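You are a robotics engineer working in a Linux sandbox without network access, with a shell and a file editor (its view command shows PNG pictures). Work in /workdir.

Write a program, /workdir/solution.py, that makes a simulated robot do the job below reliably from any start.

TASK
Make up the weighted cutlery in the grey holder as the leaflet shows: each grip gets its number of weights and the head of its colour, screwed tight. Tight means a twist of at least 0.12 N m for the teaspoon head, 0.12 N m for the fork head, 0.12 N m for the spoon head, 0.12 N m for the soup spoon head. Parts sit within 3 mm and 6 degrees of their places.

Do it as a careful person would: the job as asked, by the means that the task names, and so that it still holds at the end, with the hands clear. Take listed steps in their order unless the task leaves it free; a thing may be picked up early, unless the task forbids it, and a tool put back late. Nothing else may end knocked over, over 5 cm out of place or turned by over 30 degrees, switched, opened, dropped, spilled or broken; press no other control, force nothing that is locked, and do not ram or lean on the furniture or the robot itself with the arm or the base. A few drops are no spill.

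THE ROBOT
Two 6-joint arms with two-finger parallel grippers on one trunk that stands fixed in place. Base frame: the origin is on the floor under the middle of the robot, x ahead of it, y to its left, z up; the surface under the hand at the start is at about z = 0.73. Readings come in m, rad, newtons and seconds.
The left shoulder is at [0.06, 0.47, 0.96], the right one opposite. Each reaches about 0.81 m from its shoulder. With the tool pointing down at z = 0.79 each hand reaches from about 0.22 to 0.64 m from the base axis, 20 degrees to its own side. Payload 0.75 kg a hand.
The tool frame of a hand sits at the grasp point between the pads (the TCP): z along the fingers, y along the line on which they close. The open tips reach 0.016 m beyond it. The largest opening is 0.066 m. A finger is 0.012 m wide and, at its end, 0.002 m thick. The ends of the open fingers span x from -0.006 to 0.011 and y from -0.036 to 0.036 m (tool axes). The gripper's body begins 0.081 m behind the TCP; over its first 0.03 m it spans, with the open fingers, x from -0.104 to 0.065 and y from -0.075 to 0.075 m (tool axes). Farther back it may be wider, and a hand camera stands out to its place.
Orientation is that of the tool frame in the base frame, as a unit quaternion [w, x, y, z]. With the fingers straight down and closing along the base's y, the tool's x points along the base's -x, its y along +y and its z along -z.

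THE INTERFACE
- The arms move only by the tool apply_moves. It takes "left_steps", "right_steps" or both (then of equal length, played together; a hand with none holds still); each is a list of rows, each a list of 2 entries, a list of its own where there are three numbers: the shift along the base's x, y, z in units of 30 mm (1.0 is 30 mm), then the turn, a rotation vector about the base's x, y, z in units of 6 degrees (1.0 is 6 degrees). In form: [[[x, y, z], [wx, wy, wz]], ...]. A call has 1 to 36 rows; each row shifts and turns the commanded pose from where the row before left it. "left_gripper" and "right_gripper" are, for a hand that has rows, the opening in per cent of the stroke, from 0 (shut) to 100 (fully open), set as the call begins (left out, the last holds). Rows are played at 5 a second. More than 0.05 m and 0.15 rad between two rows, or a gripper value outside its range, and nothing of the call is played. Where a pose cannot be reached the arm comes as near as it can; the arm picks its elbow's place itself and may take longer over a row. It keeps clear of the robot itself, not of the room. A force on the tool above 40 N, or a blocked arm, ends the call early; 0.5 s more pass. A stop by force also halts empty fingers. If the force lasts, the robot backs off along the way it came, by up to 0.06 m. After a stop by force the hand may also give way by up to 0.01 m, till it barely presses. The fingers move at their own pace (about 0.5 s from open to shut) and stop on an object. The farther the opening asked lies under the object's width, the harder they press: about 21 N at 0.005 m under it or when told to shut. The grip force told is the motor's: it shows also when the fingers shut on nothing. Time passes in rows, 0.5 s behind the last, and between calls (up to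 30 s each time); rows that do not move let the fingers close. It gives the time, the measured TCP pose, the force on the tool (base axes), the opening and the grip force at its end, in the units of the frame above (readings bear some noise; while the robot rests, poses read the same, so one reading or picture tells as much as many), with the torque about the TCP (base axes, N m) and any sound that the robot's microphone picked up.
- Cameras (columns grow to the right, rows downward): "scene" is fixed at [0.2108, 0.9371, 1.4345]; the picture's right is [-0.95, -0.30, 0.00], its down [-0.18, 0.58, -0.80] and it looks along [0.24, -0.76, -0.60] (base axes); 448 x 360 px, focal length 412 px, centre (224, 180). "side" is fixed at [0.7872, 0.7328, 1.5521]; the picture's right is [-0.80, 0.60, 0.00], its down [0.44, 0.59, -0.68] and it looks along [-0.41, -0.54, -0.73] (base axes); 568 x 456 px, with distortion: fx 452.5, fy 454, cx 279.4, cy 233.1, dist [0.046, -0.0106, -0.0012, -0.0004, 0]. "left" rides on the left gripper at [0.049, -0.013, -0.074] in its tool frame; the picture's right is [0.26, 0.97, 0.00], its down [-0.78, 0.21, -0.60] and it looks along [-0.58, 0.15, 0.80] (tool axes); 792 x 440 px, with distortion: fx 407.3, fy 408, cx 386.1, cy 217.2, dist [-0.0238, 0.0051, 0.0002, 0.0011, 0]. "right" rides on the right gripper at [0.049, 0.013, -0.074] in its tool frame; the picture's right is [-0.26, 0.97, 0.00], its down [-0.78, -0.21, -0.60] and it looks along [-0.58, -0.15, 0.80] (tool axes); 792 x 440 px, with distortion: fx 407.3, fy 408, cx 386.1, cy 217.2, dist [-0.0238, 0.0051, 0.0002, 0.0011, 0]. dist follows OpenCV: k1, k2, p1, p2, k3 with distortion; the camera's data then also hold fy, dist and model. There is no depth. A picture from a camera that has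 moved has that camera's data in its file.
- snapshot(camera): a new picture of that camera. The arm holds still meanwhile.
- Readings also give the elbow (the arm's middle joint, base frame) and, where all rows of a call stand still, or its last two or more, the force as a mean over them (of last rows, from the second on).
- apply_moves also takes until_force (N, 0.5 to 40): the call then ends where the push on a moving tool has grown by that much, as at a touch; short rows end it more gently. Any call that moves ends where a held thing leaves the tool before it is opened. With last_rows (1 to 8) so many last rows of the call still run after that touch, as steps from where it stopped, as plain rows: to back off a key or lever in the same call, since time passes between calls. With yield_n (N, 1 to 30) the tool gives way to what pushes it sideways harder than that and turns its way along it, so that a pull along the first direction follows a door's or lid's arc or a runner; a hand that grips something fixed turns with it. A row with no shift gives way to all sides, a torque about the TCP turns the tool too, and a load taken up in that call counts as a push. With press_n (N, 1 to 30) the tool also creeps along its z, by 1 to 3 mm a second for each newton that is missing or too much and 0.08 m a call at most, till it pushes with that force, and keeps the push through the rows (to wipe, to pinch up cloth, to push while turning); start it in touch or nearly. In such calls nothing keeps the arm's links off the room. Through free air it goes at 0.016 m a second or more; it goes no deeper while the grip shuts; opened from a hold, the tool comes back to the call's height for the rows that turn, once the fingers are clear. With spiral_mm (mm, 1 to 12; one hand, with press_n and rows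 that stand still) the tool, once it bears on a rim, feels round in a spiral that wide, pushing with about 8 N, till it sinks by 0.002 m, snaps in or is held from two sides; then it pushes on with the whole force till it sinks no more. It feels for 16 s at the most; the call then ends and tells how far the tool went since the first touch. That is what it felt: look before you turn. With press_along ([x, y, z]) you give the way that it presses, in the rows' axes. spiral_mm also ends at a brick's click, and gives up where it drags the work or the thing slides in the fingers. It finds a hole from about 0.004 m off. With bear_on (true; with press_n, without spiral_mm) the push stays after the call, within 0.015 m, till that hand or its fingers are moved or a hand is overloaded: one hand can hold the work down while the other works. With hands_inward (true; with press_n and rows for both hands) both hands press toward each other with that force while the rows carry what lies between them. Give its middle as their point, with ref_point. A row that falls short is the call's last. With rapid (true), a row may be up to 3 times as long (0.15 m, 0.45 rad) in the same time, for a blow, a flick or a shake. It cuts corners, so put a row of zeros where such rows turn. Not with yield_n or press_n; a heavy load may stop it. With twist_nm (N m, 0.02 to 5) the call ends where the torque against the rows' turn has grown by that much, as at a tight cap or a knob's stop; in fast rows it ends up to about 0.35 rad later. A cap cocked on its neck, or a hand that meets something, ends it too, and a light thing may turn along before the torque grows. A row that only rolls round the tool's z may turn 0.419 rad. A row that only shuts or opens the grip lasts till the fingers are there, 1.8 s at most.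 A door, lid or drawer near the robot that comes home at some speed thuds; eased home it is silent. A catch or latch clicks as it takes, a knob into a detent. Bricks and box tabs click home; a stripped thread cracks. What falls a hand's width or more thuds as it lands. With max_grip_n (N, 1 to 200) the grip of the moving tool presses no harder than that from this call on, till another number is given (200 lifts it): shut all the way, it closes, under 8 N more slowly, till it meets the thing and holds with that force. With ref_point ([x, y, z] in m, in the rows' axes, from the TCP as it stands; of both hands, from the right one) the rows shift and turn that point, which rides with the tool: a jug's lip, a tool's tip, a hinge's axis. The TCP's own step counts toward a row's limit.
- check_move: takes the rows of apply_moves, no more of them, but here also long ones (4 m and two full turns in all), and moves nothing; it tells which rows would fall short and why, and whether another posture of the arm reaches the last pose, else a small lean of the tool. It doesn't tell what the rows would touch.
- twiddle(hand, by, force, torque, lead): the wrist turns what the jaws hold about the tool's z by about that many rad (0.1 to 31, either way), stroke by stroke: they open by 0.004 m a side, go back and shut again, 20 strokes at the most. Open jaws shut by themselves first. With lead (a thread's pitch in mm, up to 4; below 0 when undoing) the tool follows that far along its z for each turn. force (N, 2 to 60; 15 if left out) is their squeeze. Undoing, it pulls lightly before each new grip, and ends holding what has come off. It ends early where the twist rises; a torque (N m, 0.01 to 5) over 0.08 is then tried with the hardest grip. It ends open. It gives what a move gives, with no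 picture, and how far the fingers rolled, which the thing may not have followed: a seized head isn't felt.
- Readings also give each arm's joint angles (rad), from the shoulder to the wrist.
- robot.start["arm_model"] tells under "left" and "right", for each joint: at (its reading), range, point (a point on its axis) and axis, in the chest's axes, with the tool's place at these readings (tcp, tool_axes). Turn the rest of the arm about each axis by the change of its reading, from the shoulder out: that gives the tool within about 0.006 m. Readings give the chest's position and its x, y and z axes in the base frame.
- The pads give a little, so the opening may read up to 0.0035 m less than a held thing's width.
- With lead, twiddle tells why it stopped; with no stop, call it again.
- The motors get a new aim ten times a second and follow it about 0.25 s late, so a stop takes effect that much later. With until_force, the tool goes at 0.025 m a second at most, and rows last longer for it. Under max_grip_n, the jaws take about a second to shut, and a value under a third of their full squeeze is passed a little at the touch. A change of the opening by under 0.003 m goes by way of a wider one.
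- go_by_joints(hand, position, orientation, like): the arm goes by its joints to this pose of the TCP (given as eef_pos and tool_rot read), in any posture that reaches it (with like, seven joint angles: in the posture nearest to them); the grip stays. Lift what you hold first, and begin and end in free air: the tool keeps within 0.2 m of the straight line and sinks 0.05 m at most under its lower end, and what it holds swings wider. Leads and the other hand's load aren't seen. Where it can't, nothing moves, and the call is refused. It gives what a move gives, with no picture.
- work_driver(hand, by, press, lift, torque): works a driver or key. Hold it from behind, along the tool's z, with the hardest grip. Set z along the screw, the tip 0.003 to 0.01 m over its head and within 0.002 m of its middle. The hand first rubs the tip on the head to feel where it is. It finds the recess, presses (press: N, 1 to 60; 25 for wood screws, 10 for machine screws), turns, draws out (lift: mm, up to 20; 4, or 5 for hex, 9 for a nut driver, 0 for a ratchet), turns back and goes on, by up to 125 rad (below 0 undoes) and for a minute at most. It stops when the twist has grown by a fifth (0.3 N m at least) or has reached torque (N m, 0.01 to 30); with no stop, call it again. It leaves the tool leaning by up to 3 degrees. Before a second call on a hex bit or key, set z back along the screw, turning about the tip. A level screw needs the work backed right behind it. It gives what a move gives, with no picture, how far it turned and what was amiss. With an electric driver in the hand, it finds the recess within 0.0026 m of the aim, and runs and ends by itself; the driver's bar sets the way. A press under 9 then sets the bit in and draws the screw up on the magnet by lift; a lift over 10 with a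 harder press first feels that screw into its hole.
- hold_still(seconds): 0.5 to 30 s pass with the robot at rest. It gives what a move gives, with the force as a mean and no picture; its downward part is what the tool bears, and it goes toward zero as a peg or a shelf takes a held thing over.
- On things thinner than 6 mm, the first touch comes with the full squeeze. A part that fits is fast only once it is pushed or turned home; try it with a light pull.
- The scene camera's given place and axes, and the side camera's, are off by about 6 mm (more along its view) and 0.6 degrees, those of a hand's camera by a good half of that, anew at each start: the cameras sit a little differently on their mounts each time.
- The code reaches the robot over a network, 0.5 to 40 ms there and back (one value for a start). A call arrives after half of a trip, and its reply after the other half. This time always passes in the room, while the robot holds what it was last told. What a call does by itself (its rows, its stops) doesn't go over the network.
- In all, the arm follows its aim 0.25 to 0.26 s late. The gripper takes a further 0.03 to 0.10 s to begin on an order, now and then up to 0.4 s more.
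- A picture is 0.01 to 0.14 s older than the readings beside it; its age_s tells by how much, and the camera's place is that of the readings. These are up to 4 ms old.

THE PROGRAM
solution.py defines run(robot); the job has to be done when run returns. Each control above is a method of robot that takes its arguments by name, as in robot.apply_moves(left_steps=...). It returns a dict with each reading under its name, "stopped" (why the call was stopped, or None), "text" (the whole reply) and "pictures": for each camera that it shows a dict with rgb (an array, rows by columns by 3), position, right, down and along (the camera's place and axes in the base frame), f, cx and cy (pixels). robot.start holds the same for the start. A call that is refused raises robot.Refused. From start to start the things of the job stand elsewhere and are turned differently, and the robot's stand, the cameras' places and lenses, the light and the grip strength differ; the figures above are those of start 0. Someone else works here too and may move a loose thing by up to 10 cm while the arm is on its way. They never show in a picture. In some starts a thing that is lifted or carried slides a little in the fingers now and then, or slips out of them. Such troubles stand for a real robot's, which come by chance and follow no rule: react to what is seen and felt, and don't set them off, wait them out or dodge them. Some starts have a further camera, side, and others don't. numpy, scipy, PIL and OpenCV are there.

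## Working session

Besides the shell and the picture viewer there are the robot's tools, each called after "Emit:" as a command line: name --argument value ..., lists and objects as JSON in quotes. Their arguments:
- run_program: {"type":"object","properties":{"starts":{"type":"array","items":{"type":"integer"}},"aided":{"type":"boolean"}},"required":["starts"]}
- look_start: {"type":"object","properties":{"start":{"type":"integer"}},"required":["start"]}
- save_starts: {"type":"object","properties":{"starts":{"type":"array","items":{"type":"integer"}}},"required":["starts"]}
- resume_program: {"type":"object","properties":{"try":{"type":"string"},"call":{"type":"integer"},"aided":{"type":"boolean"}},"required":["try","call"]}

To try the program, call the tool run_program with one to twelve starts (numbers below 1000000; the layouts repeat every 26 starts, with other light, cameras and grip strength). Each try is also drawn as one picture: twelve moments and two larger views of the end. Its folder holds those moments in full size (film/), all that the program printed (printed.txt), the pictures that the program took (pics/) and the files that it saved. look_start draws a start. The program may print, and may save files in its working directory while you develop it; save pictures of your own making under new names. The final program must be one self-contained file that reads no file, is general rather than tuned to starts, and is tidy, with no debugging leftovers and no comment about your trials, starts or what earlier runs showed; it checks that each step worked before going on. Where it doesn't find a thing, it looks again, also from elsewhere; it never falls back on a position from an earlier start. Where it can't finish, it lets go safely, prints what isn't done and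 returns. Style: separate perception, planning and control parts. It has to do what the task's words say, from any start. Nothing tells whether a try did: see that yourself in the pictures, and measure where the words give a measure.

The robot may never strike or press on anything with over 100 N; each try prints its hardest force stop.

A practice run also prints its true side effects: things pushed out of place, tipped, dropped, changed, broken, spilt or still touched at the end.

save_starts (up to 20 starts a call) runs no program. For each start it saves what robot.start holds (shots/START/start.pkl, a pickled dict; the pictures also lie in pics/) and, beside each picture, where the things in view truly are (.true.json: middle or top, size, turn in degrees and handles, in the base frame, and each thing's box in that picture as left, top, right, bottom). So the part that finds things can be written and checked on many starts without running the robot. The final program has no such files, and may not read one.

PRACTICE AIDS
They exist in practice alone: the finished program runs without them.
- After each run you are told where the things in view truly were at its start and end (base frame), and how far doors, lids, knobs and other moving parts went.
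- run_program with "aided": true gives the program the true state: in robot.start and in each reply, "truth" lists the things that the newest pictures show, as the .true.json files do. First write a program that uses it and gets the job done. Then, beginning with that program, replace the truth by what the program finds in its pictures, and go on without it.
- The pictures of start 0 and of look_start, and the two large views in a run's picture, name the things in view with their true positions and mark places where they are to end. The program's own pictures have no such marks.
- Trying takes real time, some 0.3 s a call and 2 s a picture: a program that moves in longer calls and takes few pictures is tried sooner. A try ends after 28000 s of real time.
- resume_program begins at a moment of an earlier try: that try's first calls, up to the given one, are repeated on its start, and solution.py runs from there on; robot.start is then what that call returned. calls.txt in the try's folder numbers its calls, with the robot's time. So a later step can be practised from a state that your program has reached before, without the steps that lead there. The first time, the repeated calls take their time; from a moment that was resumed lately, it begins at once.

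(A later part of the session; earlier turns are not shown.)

```bash
cd /workdir && cat src/d_world.py
```

```text
# ======================================================================================
# Perception: the things on the table and the arms' errors, estimated together
# ======================================================================================

Sighting = namedtuple("Sighting", "view thing relative weights target")
JITTER = np.r_[np.full(3, 0.07 * DEG), np.full(3, 0.35 * MM)]
SIGHTING_FLOOR = np.r_[np.full(3, 0.1 * DEG), np.full(3, 0.15 * MM)]
HALF_WIDTH = {"grip": GRIP_SIDE / 2, "weight": WEIGHT_RADIUS, "head": COLLAR_RADIUS}


def freedom(tilt, yaw, level, height):
    """A spread for a twist, given in degrees and mm."""
    return np.array([tilt * DEG, tilt * DEG, yaw * DEG, level * MM, level * MM, height * MM])


class Thing:
    """Something on the table. Its pose may depart from the first guess by about its spread."""

    def __init__(self, kind, colour, frame, spread=None):
        self.kind, self.colour, self.shape = kind, colour, make_shape(kind, colour)
        self.pose = self.guess = frame
        self.spread = self.resting_spread() if spread is None else spread
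        self.seated = False
        self.end_known = kind != "grip" or self.upright
        self.misses = 0

    def __str__(self):
        return f"{self.colour} {self.kind}"

    @property
    def upright(self):
        return self.pose[2, 2] > 0.8

    @property
    def middle(self):
        return carried(self.pose, self.shape.middle)

    def frames(self):
        """The thing's pose and, for a lying one that looks the same either way, that pose end for end."""
        flipped = self.pose @ pose(about(EX, np.pi), 2 * self.shape.middle)
        return [self.pose] + [flipped] * (not self.upright and (self.kind == "weight" or not self.end_known))

    def cone(self, view):
        """The direction of the thing from a camera and the angle within which it lies."""
        offset = self.middle - view.camera[:3, 3]
        return unit(offset), np.arcsin(min((self.shape.radius + 5 * MM) / np.linalg.norm(offset), 1.0))

    def overlaps(self, other, view):
        (own, own_angle), (their, their_angle) = self.cone(view), other.cone(view)
        return own @ their > np.cos(own_angle + their_angle)

    def may_show_in(self, view):
        place = carried(inverse(view.camera), self.middle)
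        return place[2] > 0 and view.contains(view.project(place),
                                              -view.focal[0] * self.shape.radius / max(place[2], 0.02))

    def resting_spread(self):
        if not self.upright:
            return freedom(6 if self.kind == "head" else 1, 60, 100, 3)
        if self.kind == "head":
            return freedom(0.7, 0.1, 100, 5)
        return freedom(0.1, 0.1 if self.kind == "weight" else 60, 100, 0.15)

    def loose_spread(self):
        """How far the thing may seem off in one picture, through the camera's errors and its own."""
        return np.minimum(self.spread + freedom(0.7, 0, 3, 2), freedom(10, 15, 8, 4))


def postures(kind):
    """Ways in which a thing can rest on the table: its turn and the height of its middle."""
    middle = make_shape(kind, "wood").middle[2]
    yaws = {"grip": np.arange(0, 90, 22.5), "rack": np.arange(-90, 90, 7.5)}.get(kind, [0])
    standing = [(about(EZ, yaw * DEG), middle + base) for yaw in yaws for base in (0, PLATE_TOP)[:1 + (kind == "head")]]
    yaws = {"grip": np.arange(0, 180, 10), "head": np.arange(0, 360, 30), "weight": np.arange(0, 180, 30)}
    return standing + [(about(EZ, yaw * DEG) @ about(EY, np.pi / 2), HALF_WIDTH[kind])
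                       for yaw in yaws.get(kind, [])]


def head_on(grip, gap=0.0):
    """The head of a grip, that far from home."""
    head = Thing("head", grip.colour, grip.pose @ pose(place=EZ * (HEAD_SEAT + gap)),
                 freedom(1.5, 0.1, 2, 3))
    head.seated = True
    return head


def silhouette(view, things, tint):
    """The pixels that these things cover with a tint."""
    mask, back = np.zeros(view.tints.shape, np.uint8), inverse(view.camera)
    for points in (carried(back @ thing.pose, corners) for thing in things
                   for corners, own in thing.shape.pieces if own == tint):
        if points[:, 2].min() > 0.01:
            hull = cv2.convexHull(np.round(view.project(points) * 4).astype(np.int32))
            cv2.fillConvexPoly(mask, hull, 1, shift=2)
    return mask


def blobs(mask, least):
    """The pixel lists of a mask's larger patches, largest first."""
    mask = cv2.morphologyEx(mask.astype(np.uint8), cv2.MORPH_OPEN, np.ones((3, 3), np.uint8))
    count, labels, stats, _ = cv2.connectedComponentsWithStats(mask, connectivity=4)
    order = [k for k in np.argsort(-stats[:, 4]) if k > 0 and stats[k, 4] >= least]
    return [cv2.findNonZero((labels == k).astype(np.uint8)).reshape(-1, 2) for k in order]


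def holder_guesses(view):
    """Poses of the holder that pairs of its coloured labels suggest."""
    labels = []
    for colour in RECIPE:
        for pixels in blobs(cv2.dilate((view.tints == TINT[colour]).astype(np.uint8), np.ones((3, 3))), 150):
            points = view.on_level(pixels, TABLE_Z + PLATE_TOP)[:, :2].astype(np.float32)
            middle, sides, _ = cv2.minAreaRect(points)
            if 45 * MM < max(sides) < 75 * MM and 11 * MM < min(sides) < 26 * MM:
                labels.append((label_place(colour)[:2], np.array(middle)))
    guesses = []
    for own, seen in labels:
        for own_other, seen_other in labels:
            gap = own[1] - own_other[1]
            if gap > 0 and abs(np.linalg.norm(seen - seen_other) / gap - 1) < 0.15:
                turn = about(EZ, heading(seen - seen_other) - np.pi / 2)
                place = (seen + seen_other - turn[:2, :2] @ (own + own_other)) / 2
                guesses.append((gap, pose(turn, [*place, TABLE_Z])))
    return [frame for _, frame in sorted(guesses, key=lambda guess: -guess[0])[:3]]


def raised_points(views):
    """Places of distinct marks that two views agree on and that lie above the table."""
    finder, matcher = cv2.SIFT_create(700), cv2.BFMatcher()
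    marks = []
    for view in views:
        keys, descriptors = finder.detectAndCompute(cv2.cvtColor(view.rgb, cv2.COLOR_RGB2GRAY), None)
        if len(keys) > 10:
            rays = unit(view.rays(np.array([key.pt for key in keys]))) @ view.camera[:3, :3].T
            marks.append((view.camera[:3, 3], rays, descriptors))
    points = [np.zeros((0, 3))]
    for index, (eye, rays, descriptors) in enumerate(marks):
        for other_eye, other_rays, other_descriptors in marks[:index]:
            pairs = [(best.queryIdx, best.trainIdx) for best, second
                     in matcher.knnMatch(descriptors, other_descriptors, 2) if best.distance < 0.8 * second.distance]
            pairs = np.array(pairs, int).reshape(-1, 2)
            a, b = rays[pairs[:, 0]], other_rays[pairs[:, 1]]
            normal = np.cross(a, b)
            square = np.sum(normal ** 2, 1) + 1e-12
            found = eye + a * (np.sum(np.cross(other_eye - eye, b) * normal, 1) / square)[:, None]
            points.append(found[(np.abs(unit(normal) @ (other_eye - eye)) < 4 * MM) & (square > 0.03)])
    points = np.concatenate(points)
    low, high = np.r_[TABLE_AREA[0], TABLE_Z + 0.045], np.r_[TABLE_AREA[1] + [0.15, 0], TABLE_Z + 0.3]
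    return points[np.all((points > low) & (points < high), 1)]


def find_leaflet(views):
    """The corners of the standing leaflet, on the safe side, from the marks printed on it."""
    points = raised_points(views)
    if len(points) < 30:
        return None
    turns = about(EZ, np.arange(-45, 45.1, 1.0) * DEG) @ about(EY, LEAFLET_LEAN)
    depths = np.sort(turns[..., 0] @ points.T)
    counts = np.array([np.searchsorted(row, row + 8 * MM) - np.arange(len(row)) for row in depths])
    best, start = np.unravel_index(counts.argmax(), counts.shape)
    normal, across, upward = turns[best].T
    sheet = points[np.abs(points @ normal - depths[best, start] - 4 * MM) < 5 * MM]
    if len(sheet) < 30:
        return None
    foot = sheet.mean(0) - upward * (sheet[:, 2].mean() - TABLE_Z) / upward[2]
    first, last = np.percentile((sheet - foot) @ across, [1, 99])
    ends = min(first - 0.02, last - LEAFLET_SIZE[0]), max(last + 0.02, first + LEAFLET_SIZE[0])
    return foot + grid(ends, [0, LEAFLET_SIZE[1]]) @ np.array([across, upward])


class World:
    """All that the pictures have shown."""

    def __init__(self, arms):
        self.arms = arms
        self.things, self.sightings = [], []
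        self.holder = self.leaflet = None

    def loose(self, kind, colour=None):
        return [t for t in self.things if t.kind == kind and colour in (None, t.colour) and not t.seated]

    def replace(self, old, new):
        """Old sightings stay with the old record, where they still tell about the arms."""
        self.things = [t for t in self.things if t is not old] + ([new] if new else [])

    def hiding(self, view, thing, apart, held):
        """The solids that may hide a thing in a view, in the camera's frame, and their tints."""
        back = inverse(view.camera)
        others = [t for t in [*self.things, *held] if t is not thing and t is not apart and t.overlaps(thing, view)]
        solids = [view.finger_solids()] + [planes_in(back @ t.pose, t.shape.solids) for t in others]
        tints = [np.full(len(solids[0]), DARK)] + [t.shape.tints for t in others]
        return np.concatenate(solids), np.concatenate(tints)

    def fit(self, thing, views, search, spread=None, apart=None, held=()):
        sights = [(view, view.camera, self.hiding(view, thing, apart, held)) for view in views]
        return Fit(thing.shape, thing.pose, thing.loose_spread() if spread is None else spread, sights, search)

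    def record(self, view, thing, fit, index=0):
        weights, target = fit.evidence(index)
        turn = np.kron(np.eye(2), view.camera[:3, :3])
        white = np.linalg.inv(np.linalg.cholesky(np.eye(6) + (weights * SIGHTING_FLOOR ** 2) @ weights.T))
        self.sightings = [s for s in self.sightings if s.view is not view or s.thing is not thing]
        self.sightings.append(Sighting(view, thing, inverse(view.camera) @ fit.pose,
                                       white @ weights @ turn, white @ target))

    def track(self, view, search=5 * MM, held=()):
        """Looks for the known things where they should be; returns the fits of those that were."""
        found = {}
        for thing in self.things:
            if thing.may_show_in(view):
                fit = self.fit(thing, [view], search, held=held)
                if fit.convincing:
                    self.record(view, thing, fit)
                    thing.misses, found[thing] = 0, fit
                elif fit.expected.sum() >= 20 and fit.quality < 0.25:
                    thing.misses += 1
        return found

    def update(self, views, held=()):
        """Takes in new views; gives the things that were seen again, and those that are new."""
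        seen = {thing for view in views for thing in self.track(view, held=held)}
        self.solve()
        self.place_cameras(views)
        self.things = [t for t in self.things if t.misses < 2 or t.seated or t.kind not in HALF_WIDTH]
        new = [] if held else self.discover(views)
        if new:
            self.solve()
        return seen, new

    def measure(self, view, thing):
        """Fits a loose part afresh in a close view; gives its record, a new one if it has shifted, or None."""
        yaws = (0, -30, 30) if thing.kind == "grip" and thing.upright else (0,)
        trials = [Thing(thing.kind, thing.colour, nudged(thing.pose, freedom(0, yaw, 0, 0))) for yaw in yaws]
        spread = np.minimum(thing.resting_spread() + freedom(0.3, 0, 0, 1), freedom(8, 20, 12, 4))
        fits = [self.fit(trial, [view], search, spread, apart=thing)
                for trial, search in [(trials[0], 3 * MM)] + [(trial, 10 * MM) for trial in trials]]
        fit = fits[0] if fits[0].quality > 0.8 else max(fits, key=lambda fit: fit.quality)
        if not fit.convincing:
            return None
        ends = np.array([0.0, 2 * thing.shape.middle[2]])[:, None] * EZ
        shift = np.linalg.norm((carried(fit.pose, ends) - carried(thing.pose, ends))[:, :2], axis=1).max()
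        yaw = abs(difference(fit.pose, thing.pose)[2]) * (thing.kind == "grip")
        if shift > 3.5 * MM or yaw > 6 * DEG:
            moved = Thing(thing.kind, thing.colour,
                          nudged(thing.guess, difference(fit.pose, thing.guess) * [0, 0, 1, 1, 1, 0]))
            moved.pose, moved.end_known = fit.pose, thing.end_known
            self.replace(thing, moved)
            thing = moved
        self.record(view, thing, fit)
        return thing

    def present_pose(self, view, thing, spread, held=()):
        """Where a thing that has some play is in this very view, or None if it can't be made out."""
        fit = self.fit(thing, [view], 5 * MM, spread, held=held)
        return fit.pose if fit.convincing else None

    def shows(self, view, thing):
        """Whether the pixels that this thing alone would give its tint do have that tint."""
        tint = TINT[thing.colour]
        others = cv2.dilate(silhouette(view, self.things, tint), np.ones((9, 9)))
        tints = view.tints[(silhouette(view, [thing], tint) > others) & (view.free_of_fingers() > 0)]
        note("shows", len(tints), np.mean(tints == tint) if len(tints) else 0.0)
        return len(tints) > 60 and np.mean(tints == tint) > 0.5

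    def head_gap(self, view, grip):
        """A grip's head as a view from the side shows it, and how far it is from home, or None for that."""
        trials = [head_on(grip, share * THREAD_LENGTH) for share in (0.0, 0.5, 1.0)]
        fit = max((self.fit(head, [view], 4 * MM, freedom(1.5, 0.1, 2, 2)) for head in trials),
                  key=lambda fit: fit.quality)
        if not fit.convincing:
            return trials[-1], None
        gap = (inverse(trials[0].pose) @ fit.pose)[2, 3]
        return head_on(grip, gap), gap

    def held_pose(self, view, thing, expected):
        """Where a held part is in the tool frame, as seen near where it is expected, or None."""
        camera = view.arm.camera_mount()
        probe = Thing(thing.kind, thing.colour, view.camera @ inverse(camera) @ expected)
        sights = [(view, camera, self.hiding(view, probe, None, ()))]
        best = None
        for tilt, shift, search in ((2, 1.2, 2), (6, 4, 5), (15, 10, 12)):
            spread = np.r_[np.array([0.7, tilt, 0.7]) * DEG, np.array([shift, 0.7, shift]) * MM]
            fit = Fit(thing.shape, expected, spread, sights, search * MM)
            if best is None or fit.matched.sum() > best.matched.sum() + 2:
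                best = fit
            if best.quality >= 0.8:
                break
        return best.pose if best.convincing else None

    def find_bore(self, grip, views):
        """Turns the record of a lying grip so that its z points to the end with the bore, if that shows."""
        ring, evidence = lathe([(1, 0)], 12), 0.0
        for view, (height, sign) in itertools.product(views, ((0, -1), (GRIP_LENGTH, 1))):
            placed = inverse(view.camera) @ grip.pose
            places = carried(placed, np.r_[6 * MM * ring, 11.5 * MM * ring] + EZ * height)
            pixels, facing = view.project(places), -sign * placed[:3, 2] @ unit(places[0])
            solids = self.hiding(view, grip, None, ())[0]
            hidden = np.any(ray_depths(places / places[:, 2:], solids) < places[:, 2:])
            if facing > 0.3 and view.contains(pixels).all() and not hidden:
                inner, outer = view.sample(view.rgb, pixels[None])[0].max(1).reshape(2, -1).astype(float)
                darkness = np.percentile(inner, 25) / (np.median(outer) + 1)
                evidence += sign * np.clip(0.8 - darkness, -0.15, 0.4) * facing
        if abs(evidence) > 0.06:
            turned = Thing("grip", grip.colour, grip.frames()[int(evidence < 0)])
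            turned.end_known = True
            self.replace(grip, turned)

    def sight_holder(self, view):
        """Finds the holder in a view by its labels, however far off the camera still is."""
        for frame in holder_guesses(view):
            candidate = Thing("holder", "grey", frame)
            fit = self.fit(candidate, [view], 8 * MM, freedom(4, 4, 20, 20), apart=self.holder)
            if fit.convincing and fit.matched.sum() >= 80:
                if self.holder is None:
                    self.holder = candidate
                    self.things.append(candidate)
                self.record(view, self.holder, fit)
                return True
        return False

    def behind_leaflet(self, view, point):
        if self.leaflet is None:
            return False
        corner, eye = self.leaflet[0], view.camera[:3, 3]
        sides = np.c_[self.leaflet[1] - corner, self.leaflet[2] - corner, eye - point]
        shares = np.linalg.solve(sides, eye - corner)
        return bool(np.all((shares > 0) & (shares < 1)))

    def candidates(self, view, pixels, tint):
        """The things and postures whose silhouettes best match a patch of a tint."""
        kinds = [("rack", "wood")] * (tint == WOOD) + [("weight", "brass")] * (tint == GOLD)
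        done = [(t.kind, t.colour) for t in self.things if t.seated]
        kinds += [(kind, colour) for kind in ("grip", "head") for colour in RECIPE
                  if TINT[colour] == tint and (kind, colour) not in done]
        ranked = []
        for kind, colour in kinds:
            shape = make_shape(kind, colour)
            for turn, height in postures(kind):
                middle = view.on_level(pixels.mean(0), TABLE_Z + height)
                inside = np.all((middle[:2] > TABLE_AREA[0]) & (middle[:2] < TABLE_AREA[1]))
                if inside and not self.behind_leaflet(view, middle):
                    thing = Thing(kind, colour, pose(turn, middle - turn @ shape.middle))
                    mask = silhouette(view, [thing], tint)
                    shared = np.count_nonzero(mask[pixels[:, 1], pixels[:, 0]])
                    overlap = shared / (cv2.countNonZero(mask) + len(pixels) - shared)
                    ranked.append((overlap + 0.1 * thing.upright, thing))
        ranked.sort(key=lambda entry: -entry[0])
        return [thing for overlap, thing in ranked[:4] if overlap > 0.55]

    def discover(self, views, agreement=0.62):
        """Adds things for the coloured patches that no known thing accounts for."""
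        found = []
        for view in views:
            for tint in (WOOD, RED, GREEN, BLUE, GOLD):
                if tint == WOOD and self.loose("rack"):
                    continue
                known = cv2.dilate(silhouette(view, self.things, tint), np.ones((7, 7)))
                for pixels in blobs((view.tints == tint) & (known == 0), 1500 if tint == WOOD else 70):
                    thing = self.identify(self.candidates(view, pixels, tint), view, views, agreement)
                    found += [thing] if thing else []
        return found

    def identify(self, candidates, source, views, agreement):
        """Keeps the candidate that the views bear out best, if they agree on it well enough."""
        trials = []
        for thing in candidates:
            spread = np.minimum(thing.spread, freedom(6, 20, 15, 5))
            first = self.fit(thing, [source], 7 * MM, spread)
            if first.quality >= 0.55 and first.matched.sum() >= 8:
                thing.pose = first.pose
                showing = [view for view in views if view is source or thing.may_show_in(view)]
                trials.append((thing, showing, self.fit(thing, showing, 6 * MM, spread)))
        if not trials:
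            return None
        thing, views, fit = max(trials, key=lambda trial: trial[2].quality + 0.05 * trial[0].upright)
        thing.pose = fit.pose
        views = [view for view, count in zip(views, fit.expected) if count >= 12]
        singles = [self.fit(thing, [view], 5 * MM) for view in views]
        good = [single.convincing for single in singles]
        sure = sum(good) >= 2 and np.mean(good) >= 0.6 or good == [True] and singles[0].beyond_doubt
        if not sure or fit.quality < agreement:
            return None
        if thing.kind != "weight":
            self.things = [t for t in self.things if t not in self.loose(thing.kind, thing.colour)]
        self.things.append(thing)
        for view, single in zip(views, singles):
            if single.convincing:
                self.record(view, thing, single)
        return thing

    def review(self, views, agreement=0.65):
        """Strikes out the parts that the views, taken together, do not bear out."""
        for thing in self.loose("weight") + self.loose("grip") + self.loose("head"):
            showing = [view for view in views if thing.may_show_in(view)]
            if showing and self.fit(thing, showing, 2 * MM).quality < agreement:
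                self.replace(thing, None)
                self.sightings = [s for s in self.sightings if s.thing is not thing]

    def solve(self, rounds=2):
        """Adjusts the arms' errors, each view's jitter and the things' poses to all sightings."""
        if not self.sightings:
            return
        views = list(dict.fromkeys(s.view for s in self.sightings))
        things = list(dict.fromkeys(s.thing for s in self.sightings))
        arms = list(self.arms.values())
        by_view = np.array([views.index(s.view) for s in self.sightings])
        by_thing = np.array([things.index(s.thing) for s in self.sightings])
        by_arm = np.array([arms.index(s.view.arm) for s in self.sightings])
        relative, weights, target = (np.array([s[k] for s in self.sightings]) for k in (2, 3, 4))
        first_thing = 18 * len(arms) + 6 * len(views)
        columns = np.c_[18 * by_arm[:, None] + np.arange(18), 18 * len(arms) + 6 * by_view[:, None] + np.arange(6),
                        first_thing + 6 * by_thing[:, None] + np.arange(6)]
        spreads = np.concatenate([JITTER] * len(views) + [t.spread for t in things])
        prior = sparse.block_diag([arm.information for arm in arms] + [sparse.diags(spreads ** -2.0)], "csr")
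        for _ in range(rounds):
            cameras, slopes = (part[by_view] for part in self.place_cameras(views))
            poses = np.array([t.pose for t in things])[by_thing]
            misfit = times(weights, difference(inverse(cameras) @ poses, relative)) - target
            on_thing = weights @ np.kron(np.eye(2), transposed(cameras[:, :3, :3]))
            on_view = -on_thing
            on_view[..., :3] += on_thing[..., 3:] @ cross_matrix(poses[:, :3, 3] - cameras[:, :3, 3])
            trust = (1 + np.sum(misfit ** 2, 1) / 16) ** -0.5
            entries = np.concatenate([on_view @ slopes, on_view, on_thing], 2) * trust[:, None, None]
            table = sparse.csr_matrix((entries.ravel(), np.repeat(columns, 6, 0).ravel(),
                                       np.arange(0, entries.size + 1, 30)), (misfit.size, prior.shape[0]))
            drift = np.concatenate([arm.errors - arm.prior for arm in arms] + [view.jitter for view in views]
                                   + [difference(t.pose, t.guess) for t in things])
            pull = table.T @ (misfit * trust[:, None]).ravel() + prior @ drift
            step = -spsolve((table.T @ table + prior).tocsc(), pull)
            for arm, change in zip(arms, step[:18 * len(arms)].reshape(-1, 18)):
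                arm.errors = arm.errors + change
            for view, change in zip(views, step[18 * len(arms):first_thing].reshape(-1, 6)):
                view.jitter = view.jitter + change
            for thing, change in zip(things, step[first_thing:].reshape(-1, 6)):
                thing.pose = nudged(thing.pose, change)
        self.place_cameras(views)

    def place_cameras(self, views):
        """Brings the views' camera poses up to date; returns them and their slopes in the arms' errors."""
        cameras, slopes = np.zeros((len(views), 4, 4)), np.zeros((len(views), 6, 18))
        for arm in self.arms.values():
            own = [k for k, view in enumerate(views) if view.arm is arm]
            if own:
                cameras[own], slopes[own] = arm.camera(np.array([views[k].joints for k in own]),
                                                       np.array([views[k].read for k in own]))
        cameras = nudged(cameras, np.array([view.jitter for view in views]))
        for view, camera in zip(views, cameras):
            view.camera = camera
        return cameras, slopes

    def calibrate(self, views):
        """Learns the arms' errors from the holder alone; says whether each arm has seen it."""
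        seen = [view for view in views if self.sight_holder(view)]
        self.solve(25)
        self.place_cameras(views)
        return all(any(view.arm is arm for view in seen) for arm in self.arms.values())

    def take_stock(self, views):
        """Finds all things in a series of views, in two passes; the first sharpens the cameras' poses."""
        for agreement in (0.0, 0.62):
            self.discover(views, agreement)
            for view in views:
                self.track(view, 7 * MM)
            self.solve(6)
            self.place_cameras(views)
            if not agreement:
                self.review(views)
```

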